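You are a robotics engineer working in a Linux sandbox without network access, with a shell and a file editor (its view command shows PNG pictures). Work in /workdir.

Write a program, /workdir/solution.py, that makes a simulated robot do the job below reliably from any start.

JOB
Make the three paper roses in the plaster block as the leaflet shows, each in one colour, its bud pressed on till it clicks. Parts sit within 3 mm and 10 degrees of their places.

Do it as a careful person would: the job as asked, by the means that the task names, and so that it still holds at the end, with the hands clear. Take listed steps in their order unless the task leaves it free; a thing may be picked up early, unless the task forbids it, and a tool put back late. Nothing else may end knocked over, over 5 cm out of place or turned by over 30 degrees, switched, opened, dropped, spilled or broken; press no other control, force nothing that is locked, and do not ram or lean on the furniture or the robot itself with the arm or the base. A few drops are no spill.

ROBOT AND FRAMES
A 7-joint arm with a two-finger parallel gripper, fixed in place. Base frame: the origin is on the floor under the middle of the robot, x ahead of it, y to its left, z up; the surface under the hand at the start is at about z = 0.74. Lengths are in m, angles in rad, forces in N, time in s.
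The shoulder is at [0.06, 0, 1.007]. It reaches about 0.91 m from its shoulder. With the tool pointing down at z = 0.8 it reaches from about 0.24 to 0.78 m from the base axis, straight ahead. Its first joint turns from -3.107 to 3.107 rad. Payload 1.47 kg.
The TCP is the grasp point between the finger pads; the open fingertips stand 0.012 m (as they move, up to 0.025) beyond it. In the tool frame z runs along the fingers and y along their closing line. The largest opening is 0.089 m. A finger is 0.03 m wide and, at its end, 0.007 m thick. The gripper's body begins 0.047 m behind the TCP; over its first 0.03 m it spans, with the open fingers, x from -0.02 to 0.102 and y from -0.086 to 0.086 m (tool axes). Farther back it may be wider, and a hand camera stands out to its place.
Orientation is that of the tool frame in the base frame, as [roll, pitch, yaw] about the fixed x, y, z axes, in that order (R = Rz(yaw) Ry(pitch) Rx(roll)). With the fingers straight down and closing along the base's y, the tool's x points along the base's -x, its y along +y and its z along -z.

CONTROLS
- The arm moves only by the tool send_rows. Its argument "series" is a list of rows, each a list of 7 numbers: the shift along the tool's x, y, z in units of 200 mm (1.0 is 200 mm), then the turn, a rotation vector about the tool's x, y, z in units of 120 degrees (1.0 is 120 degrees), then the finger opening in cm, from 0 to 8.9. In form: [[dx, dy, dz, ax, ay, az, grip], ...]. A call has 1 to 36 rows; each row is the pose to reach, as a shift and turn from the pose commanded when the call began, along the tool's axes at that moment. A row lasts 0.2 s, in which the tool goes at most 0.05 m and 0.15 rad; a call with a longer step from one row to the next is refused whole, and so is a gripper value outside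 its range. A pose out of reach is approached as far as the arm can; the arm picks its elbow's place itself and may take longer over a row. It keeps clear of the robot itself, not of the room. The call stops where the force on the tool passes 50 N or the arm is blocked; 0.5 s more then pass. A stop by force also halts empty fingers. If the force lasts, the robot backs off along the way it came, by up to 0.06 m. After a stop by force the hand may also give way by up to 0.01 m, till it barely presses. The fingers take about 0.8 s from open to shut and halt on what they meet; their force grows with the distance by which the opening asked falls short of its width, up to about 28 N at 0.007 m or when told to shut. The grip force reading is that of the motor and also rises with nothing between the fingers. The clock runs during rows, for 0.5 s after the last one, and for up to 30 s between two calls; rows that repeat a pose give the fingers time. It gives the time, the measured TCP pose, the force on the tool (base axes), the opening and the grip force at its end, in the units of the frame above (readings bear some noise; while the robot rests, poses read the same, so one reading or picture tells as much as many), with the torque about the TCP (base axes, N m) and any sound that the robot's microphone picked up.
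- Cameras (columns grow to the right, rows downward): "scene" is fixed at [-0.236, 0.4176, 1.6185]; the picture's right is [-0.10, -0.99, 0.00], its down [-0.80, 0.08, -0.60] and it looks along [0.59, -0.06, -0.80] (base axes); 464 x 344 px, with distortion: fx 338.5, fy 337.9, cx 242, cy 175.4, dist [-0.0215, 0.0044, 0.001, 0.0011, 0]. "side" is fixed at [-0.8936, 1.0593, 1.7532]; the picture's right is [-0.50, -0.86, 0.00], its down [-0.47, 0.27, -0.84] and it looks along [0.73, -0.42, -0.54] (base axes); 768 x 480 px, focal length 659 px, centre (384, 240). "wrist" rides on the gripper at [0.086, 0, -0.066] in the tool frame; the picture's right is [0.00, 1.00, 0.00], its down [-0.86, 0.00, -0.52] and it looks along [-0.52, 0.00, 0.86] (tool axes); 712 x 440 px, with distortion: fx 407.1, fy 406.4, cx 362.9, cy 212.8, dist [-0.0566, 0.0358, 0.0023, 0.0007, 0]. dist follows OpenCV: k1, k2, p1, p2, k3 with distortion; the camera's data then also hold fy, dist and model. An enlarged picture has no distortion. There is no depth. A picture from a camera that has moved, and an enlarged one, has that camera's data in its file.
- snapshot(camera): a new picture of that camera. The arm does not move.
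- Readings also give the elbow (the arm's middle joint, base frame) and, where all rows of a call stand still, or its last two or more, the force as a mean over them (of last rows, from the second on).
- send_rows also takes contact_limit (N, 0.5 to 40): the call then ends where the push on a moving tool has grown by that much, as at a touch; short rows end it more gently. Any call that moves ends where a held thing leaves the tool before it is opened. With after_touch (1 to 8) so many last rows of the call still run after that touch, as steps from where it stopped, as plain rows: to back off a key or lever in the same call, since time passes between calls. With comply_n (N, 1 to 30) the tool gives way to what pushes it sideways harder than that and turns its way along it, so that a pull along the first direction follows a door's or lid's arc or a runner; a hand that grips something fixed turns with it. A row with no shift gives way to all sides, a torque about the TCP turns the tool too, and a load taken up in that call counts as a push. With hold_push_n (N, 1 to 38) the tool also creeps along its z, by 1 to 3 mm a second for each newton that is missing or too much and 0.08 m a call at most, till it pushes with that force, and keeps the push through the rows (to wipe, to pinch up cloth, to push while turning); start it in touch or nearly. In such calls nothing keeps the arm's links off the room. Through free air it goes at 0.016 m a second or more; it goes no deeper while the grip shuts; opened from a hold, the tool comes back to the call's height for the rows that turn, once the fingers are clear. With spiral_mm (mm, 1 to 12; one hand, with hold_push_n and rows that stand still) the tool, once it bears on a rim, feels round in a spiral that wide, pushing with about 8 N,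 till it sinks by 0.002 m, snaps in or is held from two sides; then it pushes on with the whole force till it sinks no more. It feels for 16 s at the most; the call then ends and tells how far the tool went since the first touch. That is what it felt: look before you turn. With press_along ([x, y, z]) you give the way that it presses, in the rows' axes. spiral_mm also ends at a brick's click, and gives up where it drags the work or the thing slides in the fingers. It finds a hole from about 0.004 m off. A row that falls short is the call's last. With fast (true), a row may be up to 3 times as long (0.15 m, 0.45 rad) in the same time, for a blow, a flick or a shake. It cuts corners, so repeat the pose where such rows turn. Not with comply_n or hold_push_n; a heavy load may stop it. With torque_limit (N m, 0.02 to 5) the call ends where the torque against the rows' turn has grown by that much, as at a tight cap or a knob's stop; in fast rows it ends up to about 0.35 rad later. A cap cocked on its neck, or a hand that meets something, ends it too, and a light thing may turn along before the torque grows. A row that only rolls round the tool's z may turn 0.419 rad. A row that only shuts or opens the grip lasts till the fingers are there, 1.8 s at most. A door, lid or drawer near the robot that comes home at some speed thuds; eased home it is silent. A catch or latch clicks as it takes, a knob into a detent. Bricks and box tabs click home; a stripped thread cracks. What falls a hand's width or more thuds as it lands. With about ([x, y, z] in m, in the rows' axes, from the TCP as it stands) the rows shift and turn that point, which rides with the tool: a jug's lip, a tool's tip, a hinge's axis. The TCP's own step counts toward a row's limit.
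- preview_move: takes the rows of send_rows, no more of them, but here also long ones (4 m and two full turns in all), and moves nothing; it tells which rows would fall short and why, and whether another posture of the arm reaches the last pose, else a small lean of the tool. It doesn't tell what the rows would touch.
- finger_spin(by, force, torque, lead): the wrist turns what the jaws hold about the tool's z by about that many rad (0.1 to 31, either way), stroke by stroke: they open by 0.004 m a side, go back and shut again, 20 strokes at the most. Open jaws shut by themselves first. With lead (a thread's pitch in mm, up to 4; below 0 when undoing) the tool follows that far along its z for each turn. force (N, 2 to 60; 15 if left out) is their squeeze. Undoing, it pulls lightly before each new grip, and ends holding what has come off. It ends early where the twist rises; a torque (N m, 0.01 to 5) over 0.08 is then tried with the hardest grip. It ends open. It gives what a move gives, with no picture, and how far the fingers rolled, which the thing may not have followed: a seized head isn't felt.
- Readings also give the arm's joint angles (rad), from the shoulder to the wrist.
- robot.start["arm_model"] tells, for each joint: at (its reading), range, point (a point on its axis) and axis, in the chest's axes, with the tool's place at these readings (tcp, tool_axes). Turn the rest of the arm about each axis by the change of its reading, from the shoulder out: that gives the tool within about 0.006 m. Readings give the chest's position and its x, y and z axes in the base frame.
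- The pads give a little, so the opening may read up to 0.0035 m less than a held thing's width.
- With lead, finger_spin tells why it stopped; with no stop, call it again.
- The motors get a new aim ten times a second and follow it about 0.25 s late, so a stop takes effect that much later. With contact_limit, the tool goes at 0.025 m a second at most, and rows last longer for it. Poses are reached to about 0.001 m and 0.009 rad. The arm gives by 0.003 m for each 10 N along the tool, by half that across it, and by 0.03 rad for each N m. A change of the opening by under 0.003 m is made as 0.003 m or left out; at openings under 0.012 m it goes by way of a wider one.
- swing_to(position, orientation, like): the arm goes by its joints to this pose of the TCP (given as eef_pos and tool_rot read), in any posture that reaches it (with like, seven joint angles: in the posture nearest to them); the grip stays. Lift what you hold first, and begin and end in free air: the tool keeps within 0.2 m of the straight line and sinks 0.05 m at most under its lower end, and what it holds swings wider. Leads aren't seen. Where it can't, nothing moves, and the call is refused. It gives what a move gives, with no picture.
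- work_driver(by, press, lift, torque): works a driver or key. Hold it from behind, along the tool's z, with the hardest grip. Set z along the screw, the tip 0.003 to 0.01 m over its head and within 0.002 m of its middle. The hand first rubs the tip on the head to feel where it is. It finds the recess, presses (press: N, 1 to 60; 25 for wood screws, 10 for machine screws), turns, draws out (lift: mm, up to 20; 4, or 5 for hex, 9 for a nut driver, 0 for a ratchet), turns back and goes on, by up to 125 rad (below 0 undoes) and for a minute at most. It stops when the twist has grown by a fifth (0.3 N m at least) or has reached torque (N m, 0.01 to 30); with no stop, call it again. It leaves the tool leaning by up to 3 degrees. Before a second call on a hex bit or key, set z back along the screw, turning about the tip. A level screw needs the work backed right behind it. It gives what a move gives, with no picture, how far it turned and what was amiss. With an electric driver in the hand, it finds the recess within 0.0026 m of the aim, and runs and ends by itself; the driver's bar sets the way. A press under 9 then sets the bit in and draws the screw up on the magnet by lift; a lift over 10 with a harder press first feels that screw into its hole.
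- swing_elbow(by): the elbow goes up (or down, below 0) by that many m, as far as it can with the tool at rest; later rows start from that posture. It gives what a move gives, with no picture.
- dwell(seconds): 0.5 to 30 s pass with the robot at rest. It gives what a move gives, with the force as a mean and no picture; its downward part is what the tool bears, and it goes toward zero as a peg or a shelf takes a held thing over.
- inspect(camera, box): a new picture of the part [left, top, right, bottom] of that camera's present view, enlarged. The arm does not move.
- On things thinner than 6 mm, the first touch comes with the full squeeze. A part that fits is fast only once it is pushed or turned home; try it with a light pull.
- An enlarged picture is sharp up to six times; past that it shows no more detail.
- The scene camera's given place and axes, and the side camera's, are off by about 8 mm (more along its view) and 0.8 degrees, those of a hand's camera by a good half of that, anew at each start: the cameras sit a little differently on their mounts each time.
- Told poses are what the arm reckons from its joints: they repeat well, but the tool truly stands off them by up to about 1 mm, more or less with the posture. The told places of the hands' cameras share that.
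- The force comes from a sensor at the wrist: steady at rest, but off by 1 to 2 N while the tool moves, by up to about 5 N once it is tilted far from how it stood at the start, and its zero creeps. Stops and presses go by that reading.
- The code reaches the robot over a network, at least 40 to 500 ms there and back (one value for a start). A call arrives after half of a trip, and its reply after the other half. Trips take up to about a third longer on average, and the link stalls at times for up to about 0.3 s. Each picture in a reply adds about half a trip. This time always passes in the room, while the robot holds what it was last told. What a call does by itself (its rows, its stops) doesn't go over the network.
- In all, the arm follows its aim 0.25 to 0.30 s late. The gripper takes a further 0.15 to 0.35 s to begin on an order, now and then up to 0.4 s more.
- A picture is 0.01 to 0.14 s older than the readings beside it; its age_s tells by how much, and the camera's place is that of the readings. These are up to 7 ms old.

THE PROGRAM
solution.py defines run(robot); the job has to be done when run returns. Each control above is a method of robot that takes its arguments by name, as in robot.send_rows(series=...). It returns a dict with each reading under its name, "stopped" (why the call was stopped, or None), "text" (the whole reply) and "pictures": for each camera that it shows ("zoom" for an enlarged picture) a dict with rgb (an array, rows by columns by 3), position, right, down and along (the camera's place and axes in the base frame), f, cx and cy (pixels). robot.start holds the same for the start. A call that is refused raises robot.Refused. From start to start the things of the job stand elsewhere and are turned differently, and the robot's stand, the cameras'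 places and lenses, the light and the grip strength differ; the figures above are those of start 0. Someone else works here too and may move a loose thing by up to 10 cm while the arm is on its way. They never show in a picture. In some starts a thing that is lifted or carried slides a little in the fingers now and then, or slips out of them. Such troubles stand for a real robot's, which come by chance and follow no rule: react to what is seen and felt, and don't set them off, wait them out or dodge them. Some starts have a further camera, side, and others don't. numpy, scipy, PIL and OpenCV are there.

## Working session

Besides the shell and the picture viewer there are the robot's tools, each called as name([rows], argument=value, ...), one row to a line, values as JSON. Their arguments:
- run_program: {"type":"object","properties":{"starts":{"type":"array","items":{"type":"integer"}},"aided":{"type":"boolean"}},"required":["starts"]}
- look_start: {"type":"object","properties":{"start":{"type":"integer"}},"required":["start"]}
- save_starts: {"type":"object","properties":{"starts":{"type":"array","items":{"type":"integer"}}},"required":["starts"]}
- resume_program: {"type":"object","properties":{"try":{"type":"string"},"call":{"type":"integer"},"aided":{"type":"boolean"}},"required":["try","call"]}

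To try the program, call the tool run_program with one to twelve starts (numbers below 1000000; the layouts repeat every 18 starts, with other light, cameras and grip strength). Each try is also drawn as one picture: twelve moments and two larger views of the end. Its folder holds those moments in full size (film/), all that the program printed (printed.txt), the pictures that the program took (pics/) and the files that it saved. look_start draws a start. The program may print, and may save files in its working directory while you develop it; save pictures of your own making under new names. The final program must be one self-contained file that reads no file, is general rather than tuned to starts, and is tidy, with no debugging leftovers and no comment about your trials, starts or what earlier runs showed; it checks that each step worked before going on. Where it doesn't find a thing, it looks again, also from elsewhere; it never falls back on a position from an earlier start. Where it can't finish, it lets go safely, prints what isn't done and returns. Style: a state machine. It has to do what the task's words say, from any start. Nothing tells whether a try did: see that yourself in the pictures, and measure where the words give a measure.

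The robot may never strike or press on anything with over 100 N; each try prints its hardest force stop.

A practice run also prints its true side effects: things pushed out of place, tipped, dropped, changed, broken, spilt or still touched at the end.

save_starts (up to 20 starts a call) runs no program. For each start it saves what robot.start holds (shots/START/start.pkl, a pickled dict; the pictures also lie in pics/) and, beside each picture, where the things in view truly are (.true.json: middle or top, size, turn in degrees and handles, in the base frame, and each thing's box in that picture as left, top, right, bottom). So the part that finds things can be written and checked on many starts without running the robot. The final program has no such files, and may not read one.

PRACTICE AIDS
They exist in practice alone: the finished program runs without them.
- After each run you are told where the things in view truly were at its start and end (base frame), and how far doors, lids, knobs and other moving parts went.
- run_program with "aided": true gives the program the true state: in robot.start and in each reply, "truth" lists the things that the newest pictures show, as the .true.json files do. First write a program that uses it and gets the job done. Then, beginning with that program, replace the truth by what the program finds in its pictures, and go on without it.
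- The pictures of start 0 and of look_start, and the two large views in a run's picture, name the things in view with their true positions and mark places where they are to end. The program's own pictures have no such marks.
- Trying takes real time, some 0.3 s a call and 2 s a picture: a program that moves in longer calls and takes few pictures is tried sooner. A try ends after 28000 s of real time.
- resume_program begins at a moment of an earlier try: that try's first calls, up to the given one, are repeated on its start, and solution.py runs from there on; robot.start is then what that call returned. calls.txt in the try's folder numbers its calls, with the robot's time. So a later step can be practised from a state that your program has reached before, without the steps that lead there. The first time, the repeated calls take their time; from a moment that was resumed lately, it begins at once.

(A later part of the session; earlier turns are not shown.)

run_program(starts=[4,5,6,8,10,12,13,14])

```text
start 4: the program ran to its end; ended at 118 s after 68 calls; force stops 0; side effects: none; picture: runs/026_start4/film.png
truly, at the start (base frame, m): plaster block middle [0.517, 0.006, 0.765], turned -136.0 degrees; rose stem middle [0.526, 0.411, 0.815], turned -91.0 degrees; green calyx middle [0.43, 0.322, 0.763], turned -91.0 degrees; red large petal ring middle [0.305, 0.469, 0.754], turned 133.0 degrees; red medium petal ring middle [0.459, -0.356, 0.756], turned 5.0 degrees; red small petal ring middle [0.297, 0.3, 0.756], turned 115.0 degrees; rose stem middle [0.524, 0.231, 0.815], turned -91.0 degrees; green calyx middle [0.334, 0.233, 0.763], turned -91.0 degrees; cream large petal ring middle [0.525, 0.321, 0.767], turned -91.0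 degrees; cream medium petal ring middle [0.379, -0.304, 0.756], turned -9.0 degrees; cream small petal ring middle [0.467, -0.419, 0.756], turned -97.0 degrees; rose stem middle [0.557, -0.226, 0.815], turned -91.0 degrees; green calyx middle [0.554, -0.405, 0.763], turned -91.0 degrees; pink large petal ring middle [0.468, -0.275, 0.755], turned 25.0 degrees; pink medium petal ring middle [0.416, 0.436, 0.756], turned 85.0 degrees; pink small petal ring middle [0.393, -0.386, 0.756], turned 157.0 degrees
truly, at the end (base frame, m): plaster block middle [0.517, 0.006, 0.765], turned -136.0 degrees; rose stem middle [0.526, 0.411, 0.815], turned -91.0 degrees; green calyx middle [0.43, 0.322, 0.763], turned -91.0 degrees; red large petal ring middle [0.305, 0.469, 0.754], turned 133.0 degrees; red medium petal ring middle [0.459, -0.356, 0.756], turned 5.0 degrees; red small petal ring middle [0.297, 0.3, 0.756], turned 115.0 degrees; rose stem middle [0.524, 0.231, 0.815], turned -91.0 degrees; green calyx middle [0.334, 0.233, 0.763], turned -91.0 degrees; cream large petal ring middle [0.525, 0.321, 0.767], turned -91.0 degrees; cream medium petal ring middle [0.379, -0.303, 0.756], turned -9.0 degrees; cream small petal ring middle [0.467, -0.419, 0.756], turned -97.0 degrees; rose stem middle [0.556, -0.225, 0.816], turned -105.0 degrees; green calyx middle [0.554, -0.405, 0.763], turned -91.0 degrees; pink large petal ring middle [0.468, -0.275, 0.755], turned 25.0 degrees; pink medium petal ring middle [0.416, 0.436, 0.756], turned 85.0 degrees; pink small petal ring middle [0.393, -0.386, 0.756], turned 157.0 degrees
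SETBACK 0:grasp stem call 60: stopped in row 6: the held thing left the tool; the commanded pose is now the measured one
SETBACK 0:set_down stem call 61: there is no place to lay the part down
SETBACK 0:set_down stem call 62: there is no place to lay the part down
SETBACK 0:set_down stem call 63: there is no place to lay the part down
SETBACK 0:set_down stem call 64: there is no place to lay the part down
SETBACK 0:set_down stem call 65: there is no place to lay the part down
SETBACK 0:set_down stem call 66: there is no place to lay the part down
SETBACK 0:set_down stem call 67: there is no place to lay the part down
SETBACK 0:set_down stem call 67: there is no place to lay the part down
Stopped because there is no place to lay the part down. Not done: stem of the red rose, stem of the cream rose, stem of the pink rose, calyx of the red rose, calyx of the cream rose, calyx of the pink rose, large ring of the red rose, large ring of the cream rose, large ring of the pink rose, medium ring of the red rose, medium ring of the cream rose, medium ring of the pink rose, small ring of the red rose, small ring of the cream rose, small ring of the pink rose, bud of the red rose, bud of the cream rose, bud of the pink rose, check of the red rose, check of the cream rose, check of the pink rose.
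END left 21 calls 68 pictures 25 t 117 real 181 cpu 28

start 5: the program ran to its end; ended at 883 s after 503 calls; force stops 0; side effects: none; picture: runs/026_start5/film.png
truly, at the start (base frame, m): plaster block middle [0.478, 0.08, 0.765], turned -155.0 degrees; rose stem middle [0.566, 0.47, 0.815], turned -92.0 degrees; green calyx middle [0.467, 0.384, 0.763], turned -92.0 degrees; red large petal ring middle [0.633, 0.464, 0.75], turned -103.0 degrees; red medium petal ring middle [0.436, -0.244, 0.756], turned -91.0 degrees; red small petal ring middle [0.414, 0.381, 0.756], turned -80.0 degrees; rose stem middle [0.558, 0.29, 0.815], turned -92.0 degrees; green calyx middle [0.368, 0.298, 0.763], turned -92.0 degrees; cream large petal ring middle [0.531, 0.386, 0.755], turned -2.0 degrees; cream medium petal ring middle [0.485, -0.409, 0.756], turned -117.0 degrees; cream small petal ring middle [0.473, -0.339, 0.756], turned 85.0 degrees; rose stem middle [0.567, -0.192, 0.815], turned -93.0 degrees; green calyx middle [0.558, -0.372, 0.763], turned -93.0 degrees; pink large petal ring middle [0.373, -0.24, 0.755], turned 86.0 degrees; pink medium petal ring middle [0.366, 0.453, 0.756], turned -71.0 degrees; pink small petal ring middle [0.304, -0.346, 0.751], turned -165.0 degrees
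truly, at the end (base frame, m): plaster block middle [0.478, 0.08, 0.765], turned -155.0 degrees; rose stem middle [0.551, 0.113, 0.824], turned -155.0 degrees; green calyx middle [0.467, 0.384, 0.763], turned -92.0 degrees; red large petal ring middle [0.633, 0.464, 0.75], turned -103.0 degrees; red medium petal ring middle [0.436, -0.244, 0.756], turned -91.0 degrees; red small petal ring middle [0.414, 0.381, 0.756], turned -80.0 degrees; rose stem middle [0.478, 0.08, 0.824], turned -155.0 degrees; green calyx middle [0.368, 0.298, 0.763], turned -92.0 degrees; cream large petal ring middle [0.531, 0.386, 0.755], turned -2.0 degrees; cream medium petal ring middle [0.485, -0.409, 0.756], turned -117.0 degrees; cream small petal ring middle [0.473, -0.339, 0.756], turned 85.0 degrees; rose stem middle [0.567, -0.192, 0.815], turned -93.0 degrees; green calyx middle [0.558, -0.372, 0.763], turned -93.0 degrees; pink large petal ring middle [0.373, -0.24, 0.755], turned 86.0 degrees; pink medium petal ring middle [0.366, 0.453, 0.756], turned -71.0 degrees; pink small petal ring middle [0.304, -0.346, 0.751], turned -165.0 degrees
SETBACK 2:locate stem call 111: the part is not to be seen
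SETBACK 2:verify stem call 155: the part is not on its place
SETBACK 2:locate stem call 209: the part is not to be seen
SETBACK 2:verify stem call 273: the part is not on its place
SETBACK 2:locate stem call 326: the part is not to be seen
SETBACK 2:verify stem call 383: the part is not on its place
SETBACK 2:locate stem call 442: the part is not to be seen
SETBACK 2:verify stem call 502: the part is not on its place
Stopped because the part is not on its place. Not done: stem of the pink rose, calyx of the red rose, calyx of the cream rose, calyx of the pink rose, large ring of the red rose, large ring of the cream rose, large ring of the pink rose, medium ring of the red rose, medium ring of the cream rose, medium ring of the pink rose, small ring of the red rose, small ring of the cream rose, small ring of the pink rose, bud of the red rose, bud of the cream rose, bud of the pink rose, check of the red rose, check of the cream rose, check of the pink rose.
END left 19 calls 503 pictures 203 t 883 real 1062 cpu 190

start 6: the program ran to its end; ended at 141 s after 70 calls; force stops 0; side effects: none; picture: runs/026_start6/film.png
truly, at the start (base frame, m): plaster block middle [0.495, -0.036, 0.765], turned 152.0 degrees; rose stem middle [0.548, 0.381, 0.815], turned -92.0 degrees; green calyx middle [0.45, 0.294, 0.763], turned -92.0 degrees; red large petal ring middle [0.604, 0.151, 0.752], turned 63.0 degrees; red medium petal ring middle [0.59, -0.272, 0.756], turned -17.0 degrees; red small petal ring middle [0.41, 0.235, 0.756], turned -18.0 degrees; rose stem middle [0.542, 0.201, 0.815], turned -92.0 degrees; green calyx middle [0.352, 0.207, 0.763], turned -92.0 degrees; cream large petal ring middle [0.545, 0.291, 0.767], turned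 -92.0 degrees; cream medium petal ring middle [0.366, -0.25, 0.756], turned 172.0 degrees; cream small petal ring middle [0.481, -0.327, 0.756], turned -146.0 degrees; rose stem middle [0.545, -0.19, 0.815], turned -89.0 degrees; green calyx middle [0.548, -0.37, 0.763], turned -89.0 degrees; pink large petal ring middle [0.355, -0.342, 0.755], turned 53.0 degrees; pink medium petal ring middle [0.391, 0.31, 0.756], turned -8.0 degrees; pink small petal ring middle [0.513, -0.443, 0.752], turned -179.0 degrees
truly, at the end (base frame, m): plaster block middle [0.495, -0.036, 0.765], turned 152.0 degrees; rose stem middle [0.528, 0.124, 0.748], turned -174.0 degrees; green calyx middle [0.45, 0.294, 0.763], turned -92.0 degrees; red large petal ring middle [0.604, 0.151, 0.752], turned 63.0 degrees; red medium petal ring middle [0.59, -0.272, 0.756], turned -17.0 degrees; red small petal ring middle [0.41, 0.235, 0.756], turned -18.0 degrees; rose stem middle [0.542, 0.201, 0.815], turned -92.0 degrees; green calyx middle [0.352, 0.207, 0.763], turned -92.0 degrees; cream large petal ring middle [0.545, 0.291, 0.767], turned -92.0 degrees; cream medium petal ring middle [0.366, -0.25, 0.756], turned 172.0 degrees; cream small petal ring middle [0.481, -0.327, 0.756], turned -146.0 degrees; rose stem middle [0.545, -0.19, 0.815], turned -89.0 degrees; green calyx middle [0.548, -0.37, 0.763], turned -89.0 degrees; pink large petal ring middle [0.355, -0.342, 0.755], turned 53.0 degrees; pink medium petal ring middle [0.391, 0.31, 0.756], turned -8.0 degrees; pink small petal ring middle [0.513, -0.443, 0.752], turned -179.0 degrees
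SETBACK 0:align stem call 62: INJECTED drop at [501 243 916]
SETBACK 0:set_down stem call 63: there is no place to lay the part down
SETBACK 0:set_down stem call 64: there is no place to lay the part down
SETBACK 0:set_down stem call 65: there is no place to lay the part down
SETBACK 0:set_down stem call 66: there is no place to lay the part down
SETBACK 0:set_down stem call 67: there is no place to lay the part down
SETBACK 0:set_down stem call 68: there is no place to lay the part down
SETBACK 0:set_down stem call 69: there is no place to lay the part down
SETBACK 0:set_down stem call 69: there is no place to lay the part down
Stopped because there is no place to lay the part down. Not done: stem of the red rose, stem of the cream rose, stem of the pink rose, calyx of the red rose, calyx of the cream rose, calyx of the pink rose, large ring of the red rose, large ring of the cream rose, large ring of the pink rose, medium ring of the red rose, medium ring of the cream rose, medium ring of the pink rose, small ring of the red rose, small ring of the cream rose, small ring of the pink rose, bud of the red rose, bud of the cream rose, bud of the pink rose, check of the red rose, check of the cream rose, check of the pink rose.
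END left 21 calls 70 pictures 26 t 140 real 197 cpu 32

start 8: the program ran to its end; ended at 117 s after 73 calls; force stops 0; side effects: none; picture: runs/026_start8/film.png
truly, at the start (base frame, m): plaster block middle [0.491, -0.032, 0.765], turned -7.0 degrees; rose stem middle [0.531, 0.372, 0.815], turned -92.0 degrees; green calyx middle [0.433, 0.285, 0.763], turned -92.0 degrees; red large petal ring middle [0.469, 0.156, 0.755], turned -1.0 degrees; red medium petal ring middle [0.612, -0.467, 0.753], turned 95.0 degrees; red small petal ring middle [0.571, 0.145, 0.756], turned 105.0 degrees; rose stem middle [0.524, 0.192, 0.815], turned -92.0 degrees; green calyx middle [0.335, 0.199, 0.763], turned -92.0 degrees; cream large petal ring middle [0.528, 0.282, 0.767], turned -92.0 degrees; cream medium petal ring middle [0.482, -0.444, 0.756], turned -155.0 degrees; cream small petal ring middle [0.588, -0.306, 0.756], turned 52.0 degrees; rose stem middle [0.539, -0.282, 0.815], turned -87.0 degrees; green calyx middle [0.548, -0.462, 0.763], turned -87.0 degrees; pink large petal ring middle [0.337, -0.345, 0.755], turned 149.0 degrees; pink medium petal ring middle [0.361, 0.295, 0.756], turned 174.0 degrees; pink small petal ring middle [0.347, -0.504, 0.756], turned -21.0 degrees
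truly, at the end (base frame, m): plaster block middle [0.491, -0.032, 0.765], turned -7.0 degrees; rose stem middle [0.531, 0.372, 0.815], turned -92.0 degrees; green calyx middle [0.433, 0.285, 0.763], turned -92.0 degrees; red large petal ring middle [0.469, 0.156, 0.755], turned -1.0 degrees; red medium petal ring middle [0.612, -0.467, 0.753], turned 95.0 degrees; red small petal ring middle [0.571, 0.145, 0.756], turned 105.0 degrees; rose stem middle [0.524, 0.192, 0.815], turned -92.0 degrees; green calyx middle [0.335, 0.199, 0.763], turned -92.0 degrees; cream large petal ring middle [0.528, 0.282, 0.767], turned -92.0 degrees; cream medium petal ring middle [0.482, -0.444, 0.756], turned -155.0 degrees; cream small petal ring middle [0.588, -0.306, 0.756], turned 52.0 degrees; rose stem middle [0.537, -0.127, 0.748], turned -132.0 degrees; green calyx middle [0.548, -0.462, 0.763], turned -87.0 degrees; pink large petal ring middle [0.337, -0.345, 0.755], turned 149.0 degrees; pink medium petal ring middle [0.361, 0.295, 0.756], turned 174.0 degrees; pink small petal ring middle [0.347, -0.504, 0.756], turned -21.0 degrees
SETBACK 0:align stem call 65: INJECTED drop at [438 -78 930]
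SETBACK 0:set_down stem call 66: there is no place to lay the part down
SETBACK 0:set_down stem call 67: there is no place to lay the part down
SETBACK 0:set_down stem call 68: there is no place to lay the part down
SETBACK 0:set_down stem call 69: there is no place to lay the part down
SETBACK 0:set_down stem call 70: there is no place to lay the part down
SETBACK 0:set_down stem call 71: there is no place to lay the part down
SETBACK 0:set_down stem call 72: there is no place to lay the part down
SETBACK 0:set_down stem call 72: there is no place to lay the part down
Stopped because there is no place to lay the part down. Not done: stem of the red rose, stem of the cream rose, stem of the pink rose, calyx of the red rose, calyx of the cream rose, calyx of the pink rose, large ring of the red rose, large ring of the cream rose, large ring of the pink rose, medium ring of the red rose, medium ring of the cream rose, medium ring of the pink rose, small ring of the red rose, small ring of the cream rose, small ring of the pink rose, bud of the red rose, bud of the cream rose, bud of the pink rose, check of the red rose, check of the cream rose, check of the pink rose.
END left 21 calls 73 pictures 26 t 116 real 173 cpu 26

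start 10: the program ran to its end; ended at 147 s after 104 calls; force stops 0; side effects: none; picture: runs/026_start10/film.png
truly, at the start (base frame, m): plaster block middle [0.526, 0.109, 0.765], turned -111.0 degrees; rose stem middle [0.524, 0.497, 0.815], turned -89.0 degrees; green calyx middle [0.431, 0.405, 0.763], turned -89.0 degrees; red large petal ring middle [0.433, 0.315, 0.767], turned -89.0 degrees; red medium petal ring middle [0.457, -0.137, 0.759], turned 35.0 degrees; red small petal ring middle [0.284, 0.311, 0.756], turned -168.0 degrees; rose stem middle [0.528, 0.317, 0.815], turned -89.0 degrees; green calyx middle [0.338, 0.313, 0.763], turned -89.0 degrees; cream large petal ring middle [0.402, 0.491, 0.756], turned -122.0 degrees; cream medium petal ring middle [0.312, -0.318, 0.756], turned -114.0 degrees; cream small petal ring middle [0.327, -0.106, 0.756], turned -90.0 degrees; rose stem middle [0.564, -0.141, 0.815], turned -99.0 degrees; green calyx middle [0.535, -0.319, 0.763], turned -99.0 degrees; pink large petal ring middle [0.459, -0.239, 0.756], turned -134.0 degrees; pink medium petal ring middle [0.274, 0.39, 0.753], turned 77.0 degrees; pink small petal ring middle [0.386, -0.343, 0.756], turned 40.0 degrees
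truly, at the end (base frame, m): plaster block middle [0.526, 0.109, 0.765], turned -111.0 degrees; rose stem middle [0.555, 0.182, 0.825], turned -111.0 degrees; green calyx middle [0.431, 0.405, 0.763], turned -89.0 degrees; red large petal ring middle [0.433, 0.315, 0.767], turned -89.0 degrees; red medium petal ring middle [0.457, -0.137, 0.759], turned 35.0 degrees; red small petal ring middle [0.284, 0.311, 0.756], turned -168.0 degrees; rose stem middle [0.528, 0.317, 0.815], turned -89.0 degrees; green calyx middle [0.338, 0.313, 0.763], turned -89.0 degrees; cream large petal ring middle [0.402, 0.491, 0.756], turned -122.0 degrees; cream medium petal ring middle [0.312, -0.318, 0.756], turned -114.0 degrees; cream small petal ring middle [0.327, -0.106, 0.756], turned -90.0 degrees; rose stem middle [0.58, 0.034, 0.748], turned -54.0 degrees; green calyx middle [0.535, -0.319, 0.763], turned -99.0 degrees; pink large petal ring middle [0.459, -0.239, 0.756], turned -134.0 degrees; pink medium petal ring middle [0.274, 0.39, 0.753], turned 77.0 degrees; pink small petal ring middle [0.386, -0.343, 0.756], turned 40.0 degrees
SETBACK 1:align stem call 96: INJECTED drop at [546 -22 857]
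SETBACK 1:set_down stem call 97: there is no place to lay the part down
SETBACK 1:set_down stem call 98: there is no place to lay the part down
SETBACK 1:set_down stem call 99: there is no place to lay the part down
SETBACK 1:set_down stem call 100: there is no place to lay the part down
SETBACK 1:set_down stem call 101: there is no place to lay the part down
SETBACK 1:set_down stem call 102: there is no place to lay the part down
SETBACK 1:set_down stem call 103: there is no place to lay the part down
SETBACK 1:set_down stem call 103: there is no place to lay the part down
Stopped because there is no place to lay the part down. Not done: stem of the cream rose, stem of the pink rose, calyx of the red rose, calyx of the cream rose, calyx of the pink rose, large ring of the red rose, large ring of the cream rose, large ring of the pink rose, medium ring of the red rose, medium ring of the cream rose, medium ring of the pink rose, small ring of the red rose, small ring of the cream rose, small ring of the pink rose, bud of the red rose, bud of the cream rose, bud of the pink rose, check of the red rose, check of the cream rose, check of the pink rose.
END left 20 calls 104 pictures 35 t 147 real 233 cpu 32

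start 12: the program ran to its end; ended at 109 s after 70 calls; force stops 0; side effects: none; picture: runs/026_start12/film.png
truly, at the start (base frame, m): plaster block middle [0.428, 0.384, 0.765], turned -103.0 degrees; rose stem middle [0.203, 0.68, 0.815], turned -42.0 degrees; green calyx middle [0.206, 0.55, 0.763], turned -42.0 degrees; red large petal ring middle [0.079, 0.583, 0.755], turned -39.0 degrees; red medium petal ring middle [0.707, -0.027, 0.754], turned -137.0 degrees; red small petal ring middle [0.257, 0.692, 0.756], turned -147.0 degrees; rose stem middle [0.336, 0.559, 0.815], turned -42.0 degrees; green calyx middle [0.208, 0.419, 0.763], turned -42.0 degrees; cream large petal ring middle [0.257, 0.596, 0.756], turned 135.0 degrees; cream medium petal ring middle [0.49, 0.133, 0.756], turned 76.0 degrees; cream small petal ring middle [0.637, 0.182, 0.756], turned -124.0 degrees; rose stem middle [0.626, 0.267, 0.815], turned -36.0 degrees; green calyx middle [0.773, 0.162, 0.763], turned -36.0 degrees; pink large petal ring middle [0.672, 0.315, 0.751], turned 153.0 degrees; pink medium petal ring middle [0.157, 0.644, 0.756], turned 172.0 degrees; pink small petal ring middle [0.556, 0.078, 0.756], turned 87.0 degrees
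truly, at the end (base frame, m): plaster block middle [0.428, 0.384, 0.765], turned -103.0 degrees; rose stem middle [0.203, 0.68, 0.815], turned -42.0 degrees; green calyx middle [0.206, 0.55, 0.763], turned -42.0 degrees; red large petal ring middle [0.079, 0.583, 0.755], turned -39.0 degrees; red medium petal ring middle [0.707, -0.027, 0.754], turned -137.0 degrees; red small petal ring middle [0.257, 0.692, 0.756], turned -147.0 degrees; rose stem middle [0.336, 0.559, 0.815], turned -42.0 degrees; green calyx middle [0.208, 0.419, 0.763], turned -42.0 degrees; cream large petal ring middle [0.257, 0.596, 0.756], turned 135.0 degrees; cream medium petal ring middle [0.49, 0.133, 0.756], turned 76.0 degrees; cream small petal ring middle [0.637, 0.182, 0.756], turned -124.0 degrees; rose stem middle [0.515, 0.347, 0.748], turned 23.0 degrees; green calyx middle [0.773, 0.162, 0.763], turned -36.0 degrees; pink large petal ring middle [0.672, 0.315, 0.751], turned 153.0 degrees; pink medium petal ring middle [0.157, 0.644, 0.756], turned 172.0 degrees; pink small petal ring middle [0.556, 0.078, 0.756], turned 87.0 degrees
SETBACK 0:align stem call 62: INJECTED drop at [515 386 880]
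SETBACK 0:set_down stem call 63: there is no place to lay the part down
SETBACK 0:set_down stem call 64: there is no place to lay the part down
SETBACK 0:set_down stem call 65: there is no place to lay the part down
SETBACK 0:set_down stem call 66: there is no place to lay the part down
SETBACK 0:set_down stem call 67: there is no place to lay the part down
SETBACK 0:set_down stem call 68: there is no place to lay the part down
SETBACK 0:set_down stem call 69: there is no place to lay the part down
SETBACK 0:set_down stem call 69: there is no place to lay the part down
Stopped because there is no place to lay the part down. Not done: stem of the red rose, stem of the cream rose, stem of the pink rose, calyx of the red rose, calyx of the cream rose, calyx of the pink rose, large ring of the red rose, large ring of the cream rose, large ring of the pink rose, medium ring of the red rose, medium ring of the cream rose, medium ring of the pink rose, small ring of the red rose, small ring of the cream rose, small ring of the pink rose, bud of the red rose, bud of the cream rose, bud of the pink rose, check of the red rose, check of the cream rose, check of the pink rose.
END left 21 calls 70 pictures 26 t 109 real 162 cpu 25

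start 13: the program ran to its end; ended at 134 s after 70 calls; force stops 0; side effects: none; picture: runs/026_start13/film.png
truly, at the start (base frame, m): plaster block middle [0.469, 0.003, 0.765], turned -40.0 degrees; rose stem middle [0.569, 0.417, 0.815], turned -100.0 degrees; green calyx middle [0.46, 0.344, 0.763], turned -100.0 degrees; red large petal ring middle [0.47, 0.226, 0.755], turned 55.0 degrees; red medium petal ring middle [0.619, -0.329, 0.754], turned 29.0 degrees; red small petal ring middle [0.389, 0.488, 0.756], turned 128.0 degrees; rose stem middle [0.539, 0.239, 0.815], turned -100.0 degrees; green calyx middle [0.352, 0.271, 0.763], turned -100.0 degrees; cream large petal ring middle [0.554, 0.328, 0.767], turned -100.0 degrees; cream medium petal ring middle [0.526, -0.35, 0.756], turned 110.0 degrees; cream small petal ring middle [0.457, -0.356, 0.756], turned -146.0 degrees; rose stem middle [0.567, -0.251, 0.815], turned -98.0 degrees; green calyx middle [0.544, -0.43, 0.763], turned -98.0 degrees; pink large petal ring middle [0.473, -0.239, 0.767], turned -98.0 degrees; pink medium petal ring middle [0.598, 0.194, 0.751], turned 25.0 degrees; pink small petal ring middle [0.343, -0.292, 0.756], turned 176.0 degrees
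truly, at the end (base frame, m): plaster block middle [0.469, 0.003, 0.765], turned -40.0 degrees; rose stem middle [0.569, 0.417, 0.815], turned -100.0 degrees; green calyx middle [0.46, 0.344, 0.763], turned -100.0 degrees; red large petal ring middle [0.47, 0.226, 0.755], turned 55.0 degrees; red medium petal ring middle [0.619, -0.329, 0.754], turned 29.0 degrees; red small petal ring middle [0.389, 0.488, 0.756], turned 128.0 degrees; rose stem middle [0.539, 0.239, 0.815], turned -100.0 degrees; green calyx middle [0.352, 0.271, 0.763], turned -100.0 degrees; cream large petal ring middle [0.554, 0.328, 0.767], turned -100.0 degrees; cream medium petal ring middle [0.526, -0.35, 0.756], turned 110.0 degrees; cream small petal ring middle [0.457, -0.356, 0.756], turned -146.0 degrees; rose stem middle [0.428, -0.21, 0.754], turned 8.0 degrees; green calyx middle [0.544, -0.43, 0.763], turned -98.0 degrees; pink large petal ring middle [0.473, -0.239, 0.767], turned -98.0 degrees; pink medium petal ring middle [0.598, 0.194, 0.751], turned 25.0 degrees; pink small petal ring middle [0.343, -0.292, 0.756], turned 176.0 degrees
SETBACK 0:align stem call 62: INJECTED drop at [470 -66 952]
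SETBACK 0:set_down stem call 63: there is no place to lay the part down
SETBACK 0:set_down stem call 64: there is no place to lay the part down
SETBACK 0:set_down stem call 65: there is no place to lay the part down
SETBACK 0:set_down stem call 66: there is no place to lay the part down
SETBACK 0:set_down stem call 67: there is no place to lay the part down
SETBACK 0:set_down stem call 68: there is no place to lay the part down
SETBACK 0:set_down stem call 69: there is no place to lay the part down
SETBACK 0:set_down stem call 69: there is no place to lay the part down
Stopped because there is no place to lay the part down. Not done: stem of the red rose, stem of the cream rose, stem of the pink rose, calyx of the red rose, calyx of the cream rose, calyx of the pink rose, large ring of the red rose, large ring of the cream rose, large ring of the pink rose, medium ring of the red rose, medium ring of the cream rose, medium ring of the pink rose, small ring of the red rose, small ring of the cream rose, small ring of the pink rose, bud of the red rose, bud of the cream rose, bud of the pink rose, check of the red rose, check of the cream rose, check of the pink rose.
END left 21 calls 70 pictures 26 t 134 real 192 cpu 38

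start 14: the program ran to its end; ended at 147 s after 107 calls; force stops 0; side effects: none; picture: runs/026_start14/film.png
truly, at the start (base frame, m): plaster block middle [0.434, -0.057, 0.765], turned 4.0 degrees; rose stem middle [0.513, 0.322, 0.815], turned -104.0 degrees; green calyx middle [0.399, 0.258, 0.763], turned -104.0 degrees; red large petal ring middle [0.403, 0.151, 0.755], turned -17.0 degrees; red medium petal ring middle [0.536, -0.246, 0.756], turned -92.0 degrees; red small petal ring middle [0.373, 0.374, 0.756], turned -141.0 degrees; rose stem middle [0.469, 0.147, 0.815], turned -104.0 degrees; green calyx middle [0.285, 0.193, 0.763], turned -104.0 degrees; cream large petal ring middle [0.491, 0.235, 0.767], turned -104.0 degrees; cream medium petal ring middle [0.294, -0.366, 0.756], turned 105.0 degrees; cream small petal ring middle [0.388, -0.269, 0.756], turned 141.0 degrees; rose stem middle [0.493, -0.25, 0.815], turned -90.0 degrees; green calyx middle [0.493, -0.43, 0.763], turned -90.0 degrees; pink large petal ring middle [0.4, -0.444, 0.756], turned 30.0 degrees; pink medium petal ring middle [0.252, 0.319, 0.753], turned -36.0 degrees; pink small petal ring middle [0.265, -0.44, 0.756], turned -149.0 degrees
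truly, at the end (base frame, m): plaster block middle [0.434, -0.057, 0.765], turned 4.0 degrees; rose stem middle [0.513, 0.322, 0.815], turned -104.0 degrees; green calyx middle [0.399, 0.258, 0.763], turned -104.0 degrees; red large petal ring middle [0.403, 0.151, 0.755], turned -17.0 degrees; red medium petal ring middle [0.536, -0.246, 0.756], turned -92.0 degrees; red small petal ring middle [0.373, 0.374, 0.756], turned -141.0 degrees; rose stem middle [0.433, -0.004, 0.778], turned -65.0 degrees; green calyx middle [0.285, 0.193, 0.763], turned -104.0 degrees; cream large petal ring middle [0.491, 0.235, 0.767], turned -104.0 degrees; cream medium petal ring middle [0.294, -0.366, 0.756], turned 105.0 degrees; cream small petal ring middle [0.388, -0.269, 0.756], turned 141.0 degrees; rose stem middle [0.513, -0.05, 0.824], turned -176.0 degrees; green calyx middle [0.493, -0.43, 0.763], turned -90.0 degrees; pink large petal ring middle [0.4, -0.444, 0.756], turned 30.0 degrees; pink medium petal ring middle [0.252, 0.319, 0.753], turned -36.0 degrees; pink small petal ring middle [0.265, -0.44, 0.756], turned -149.0 degrees
SETBACK 1:align stem call 99: INJECTED drop at [453  50 967]
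SETBACK 1:set_down stem call 100: there is no place to lay the part down
SETBACK 1:set_down stem call 101: there is no place to lay the part down
SETBACK 1:set_down stem call 102: there is no place to lay the part down
SETBACK 1:set_down stem call 103: there is no place to lay the part down
SETBACK 1:set_down stem call 104: there is no place to lay the part down
SETBACK 1:set_down stem call 105: there is no place to lay the part down
SETBACK 1:set_down stem call 106: there is no place to lay the part down
SETBACK 1:set_down stem call 106: there is no place to lay the part down
Stopped because there is no place to lay the part down. Not done: stem of the cream rose, stem of the pink rose, calyx of the red rose, calyx of the cream rose, calyx of the pink rose, large ring of the red rose, large ring of the cream rose, large ring of the pink rose, medium ring of the red rose, medium ring of the cream rose, medium ring of the pink rose, small ring of the red rose, small ring of the cream rose, small ring of the pink rose, bud of the red rose, bud of the cream rose, bud of the pink rose, check of the red rose, check of the cream rose, check of the pink rose.
END left 20 calls 107 pictures 35 t 147 real 221 cpu 22
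```

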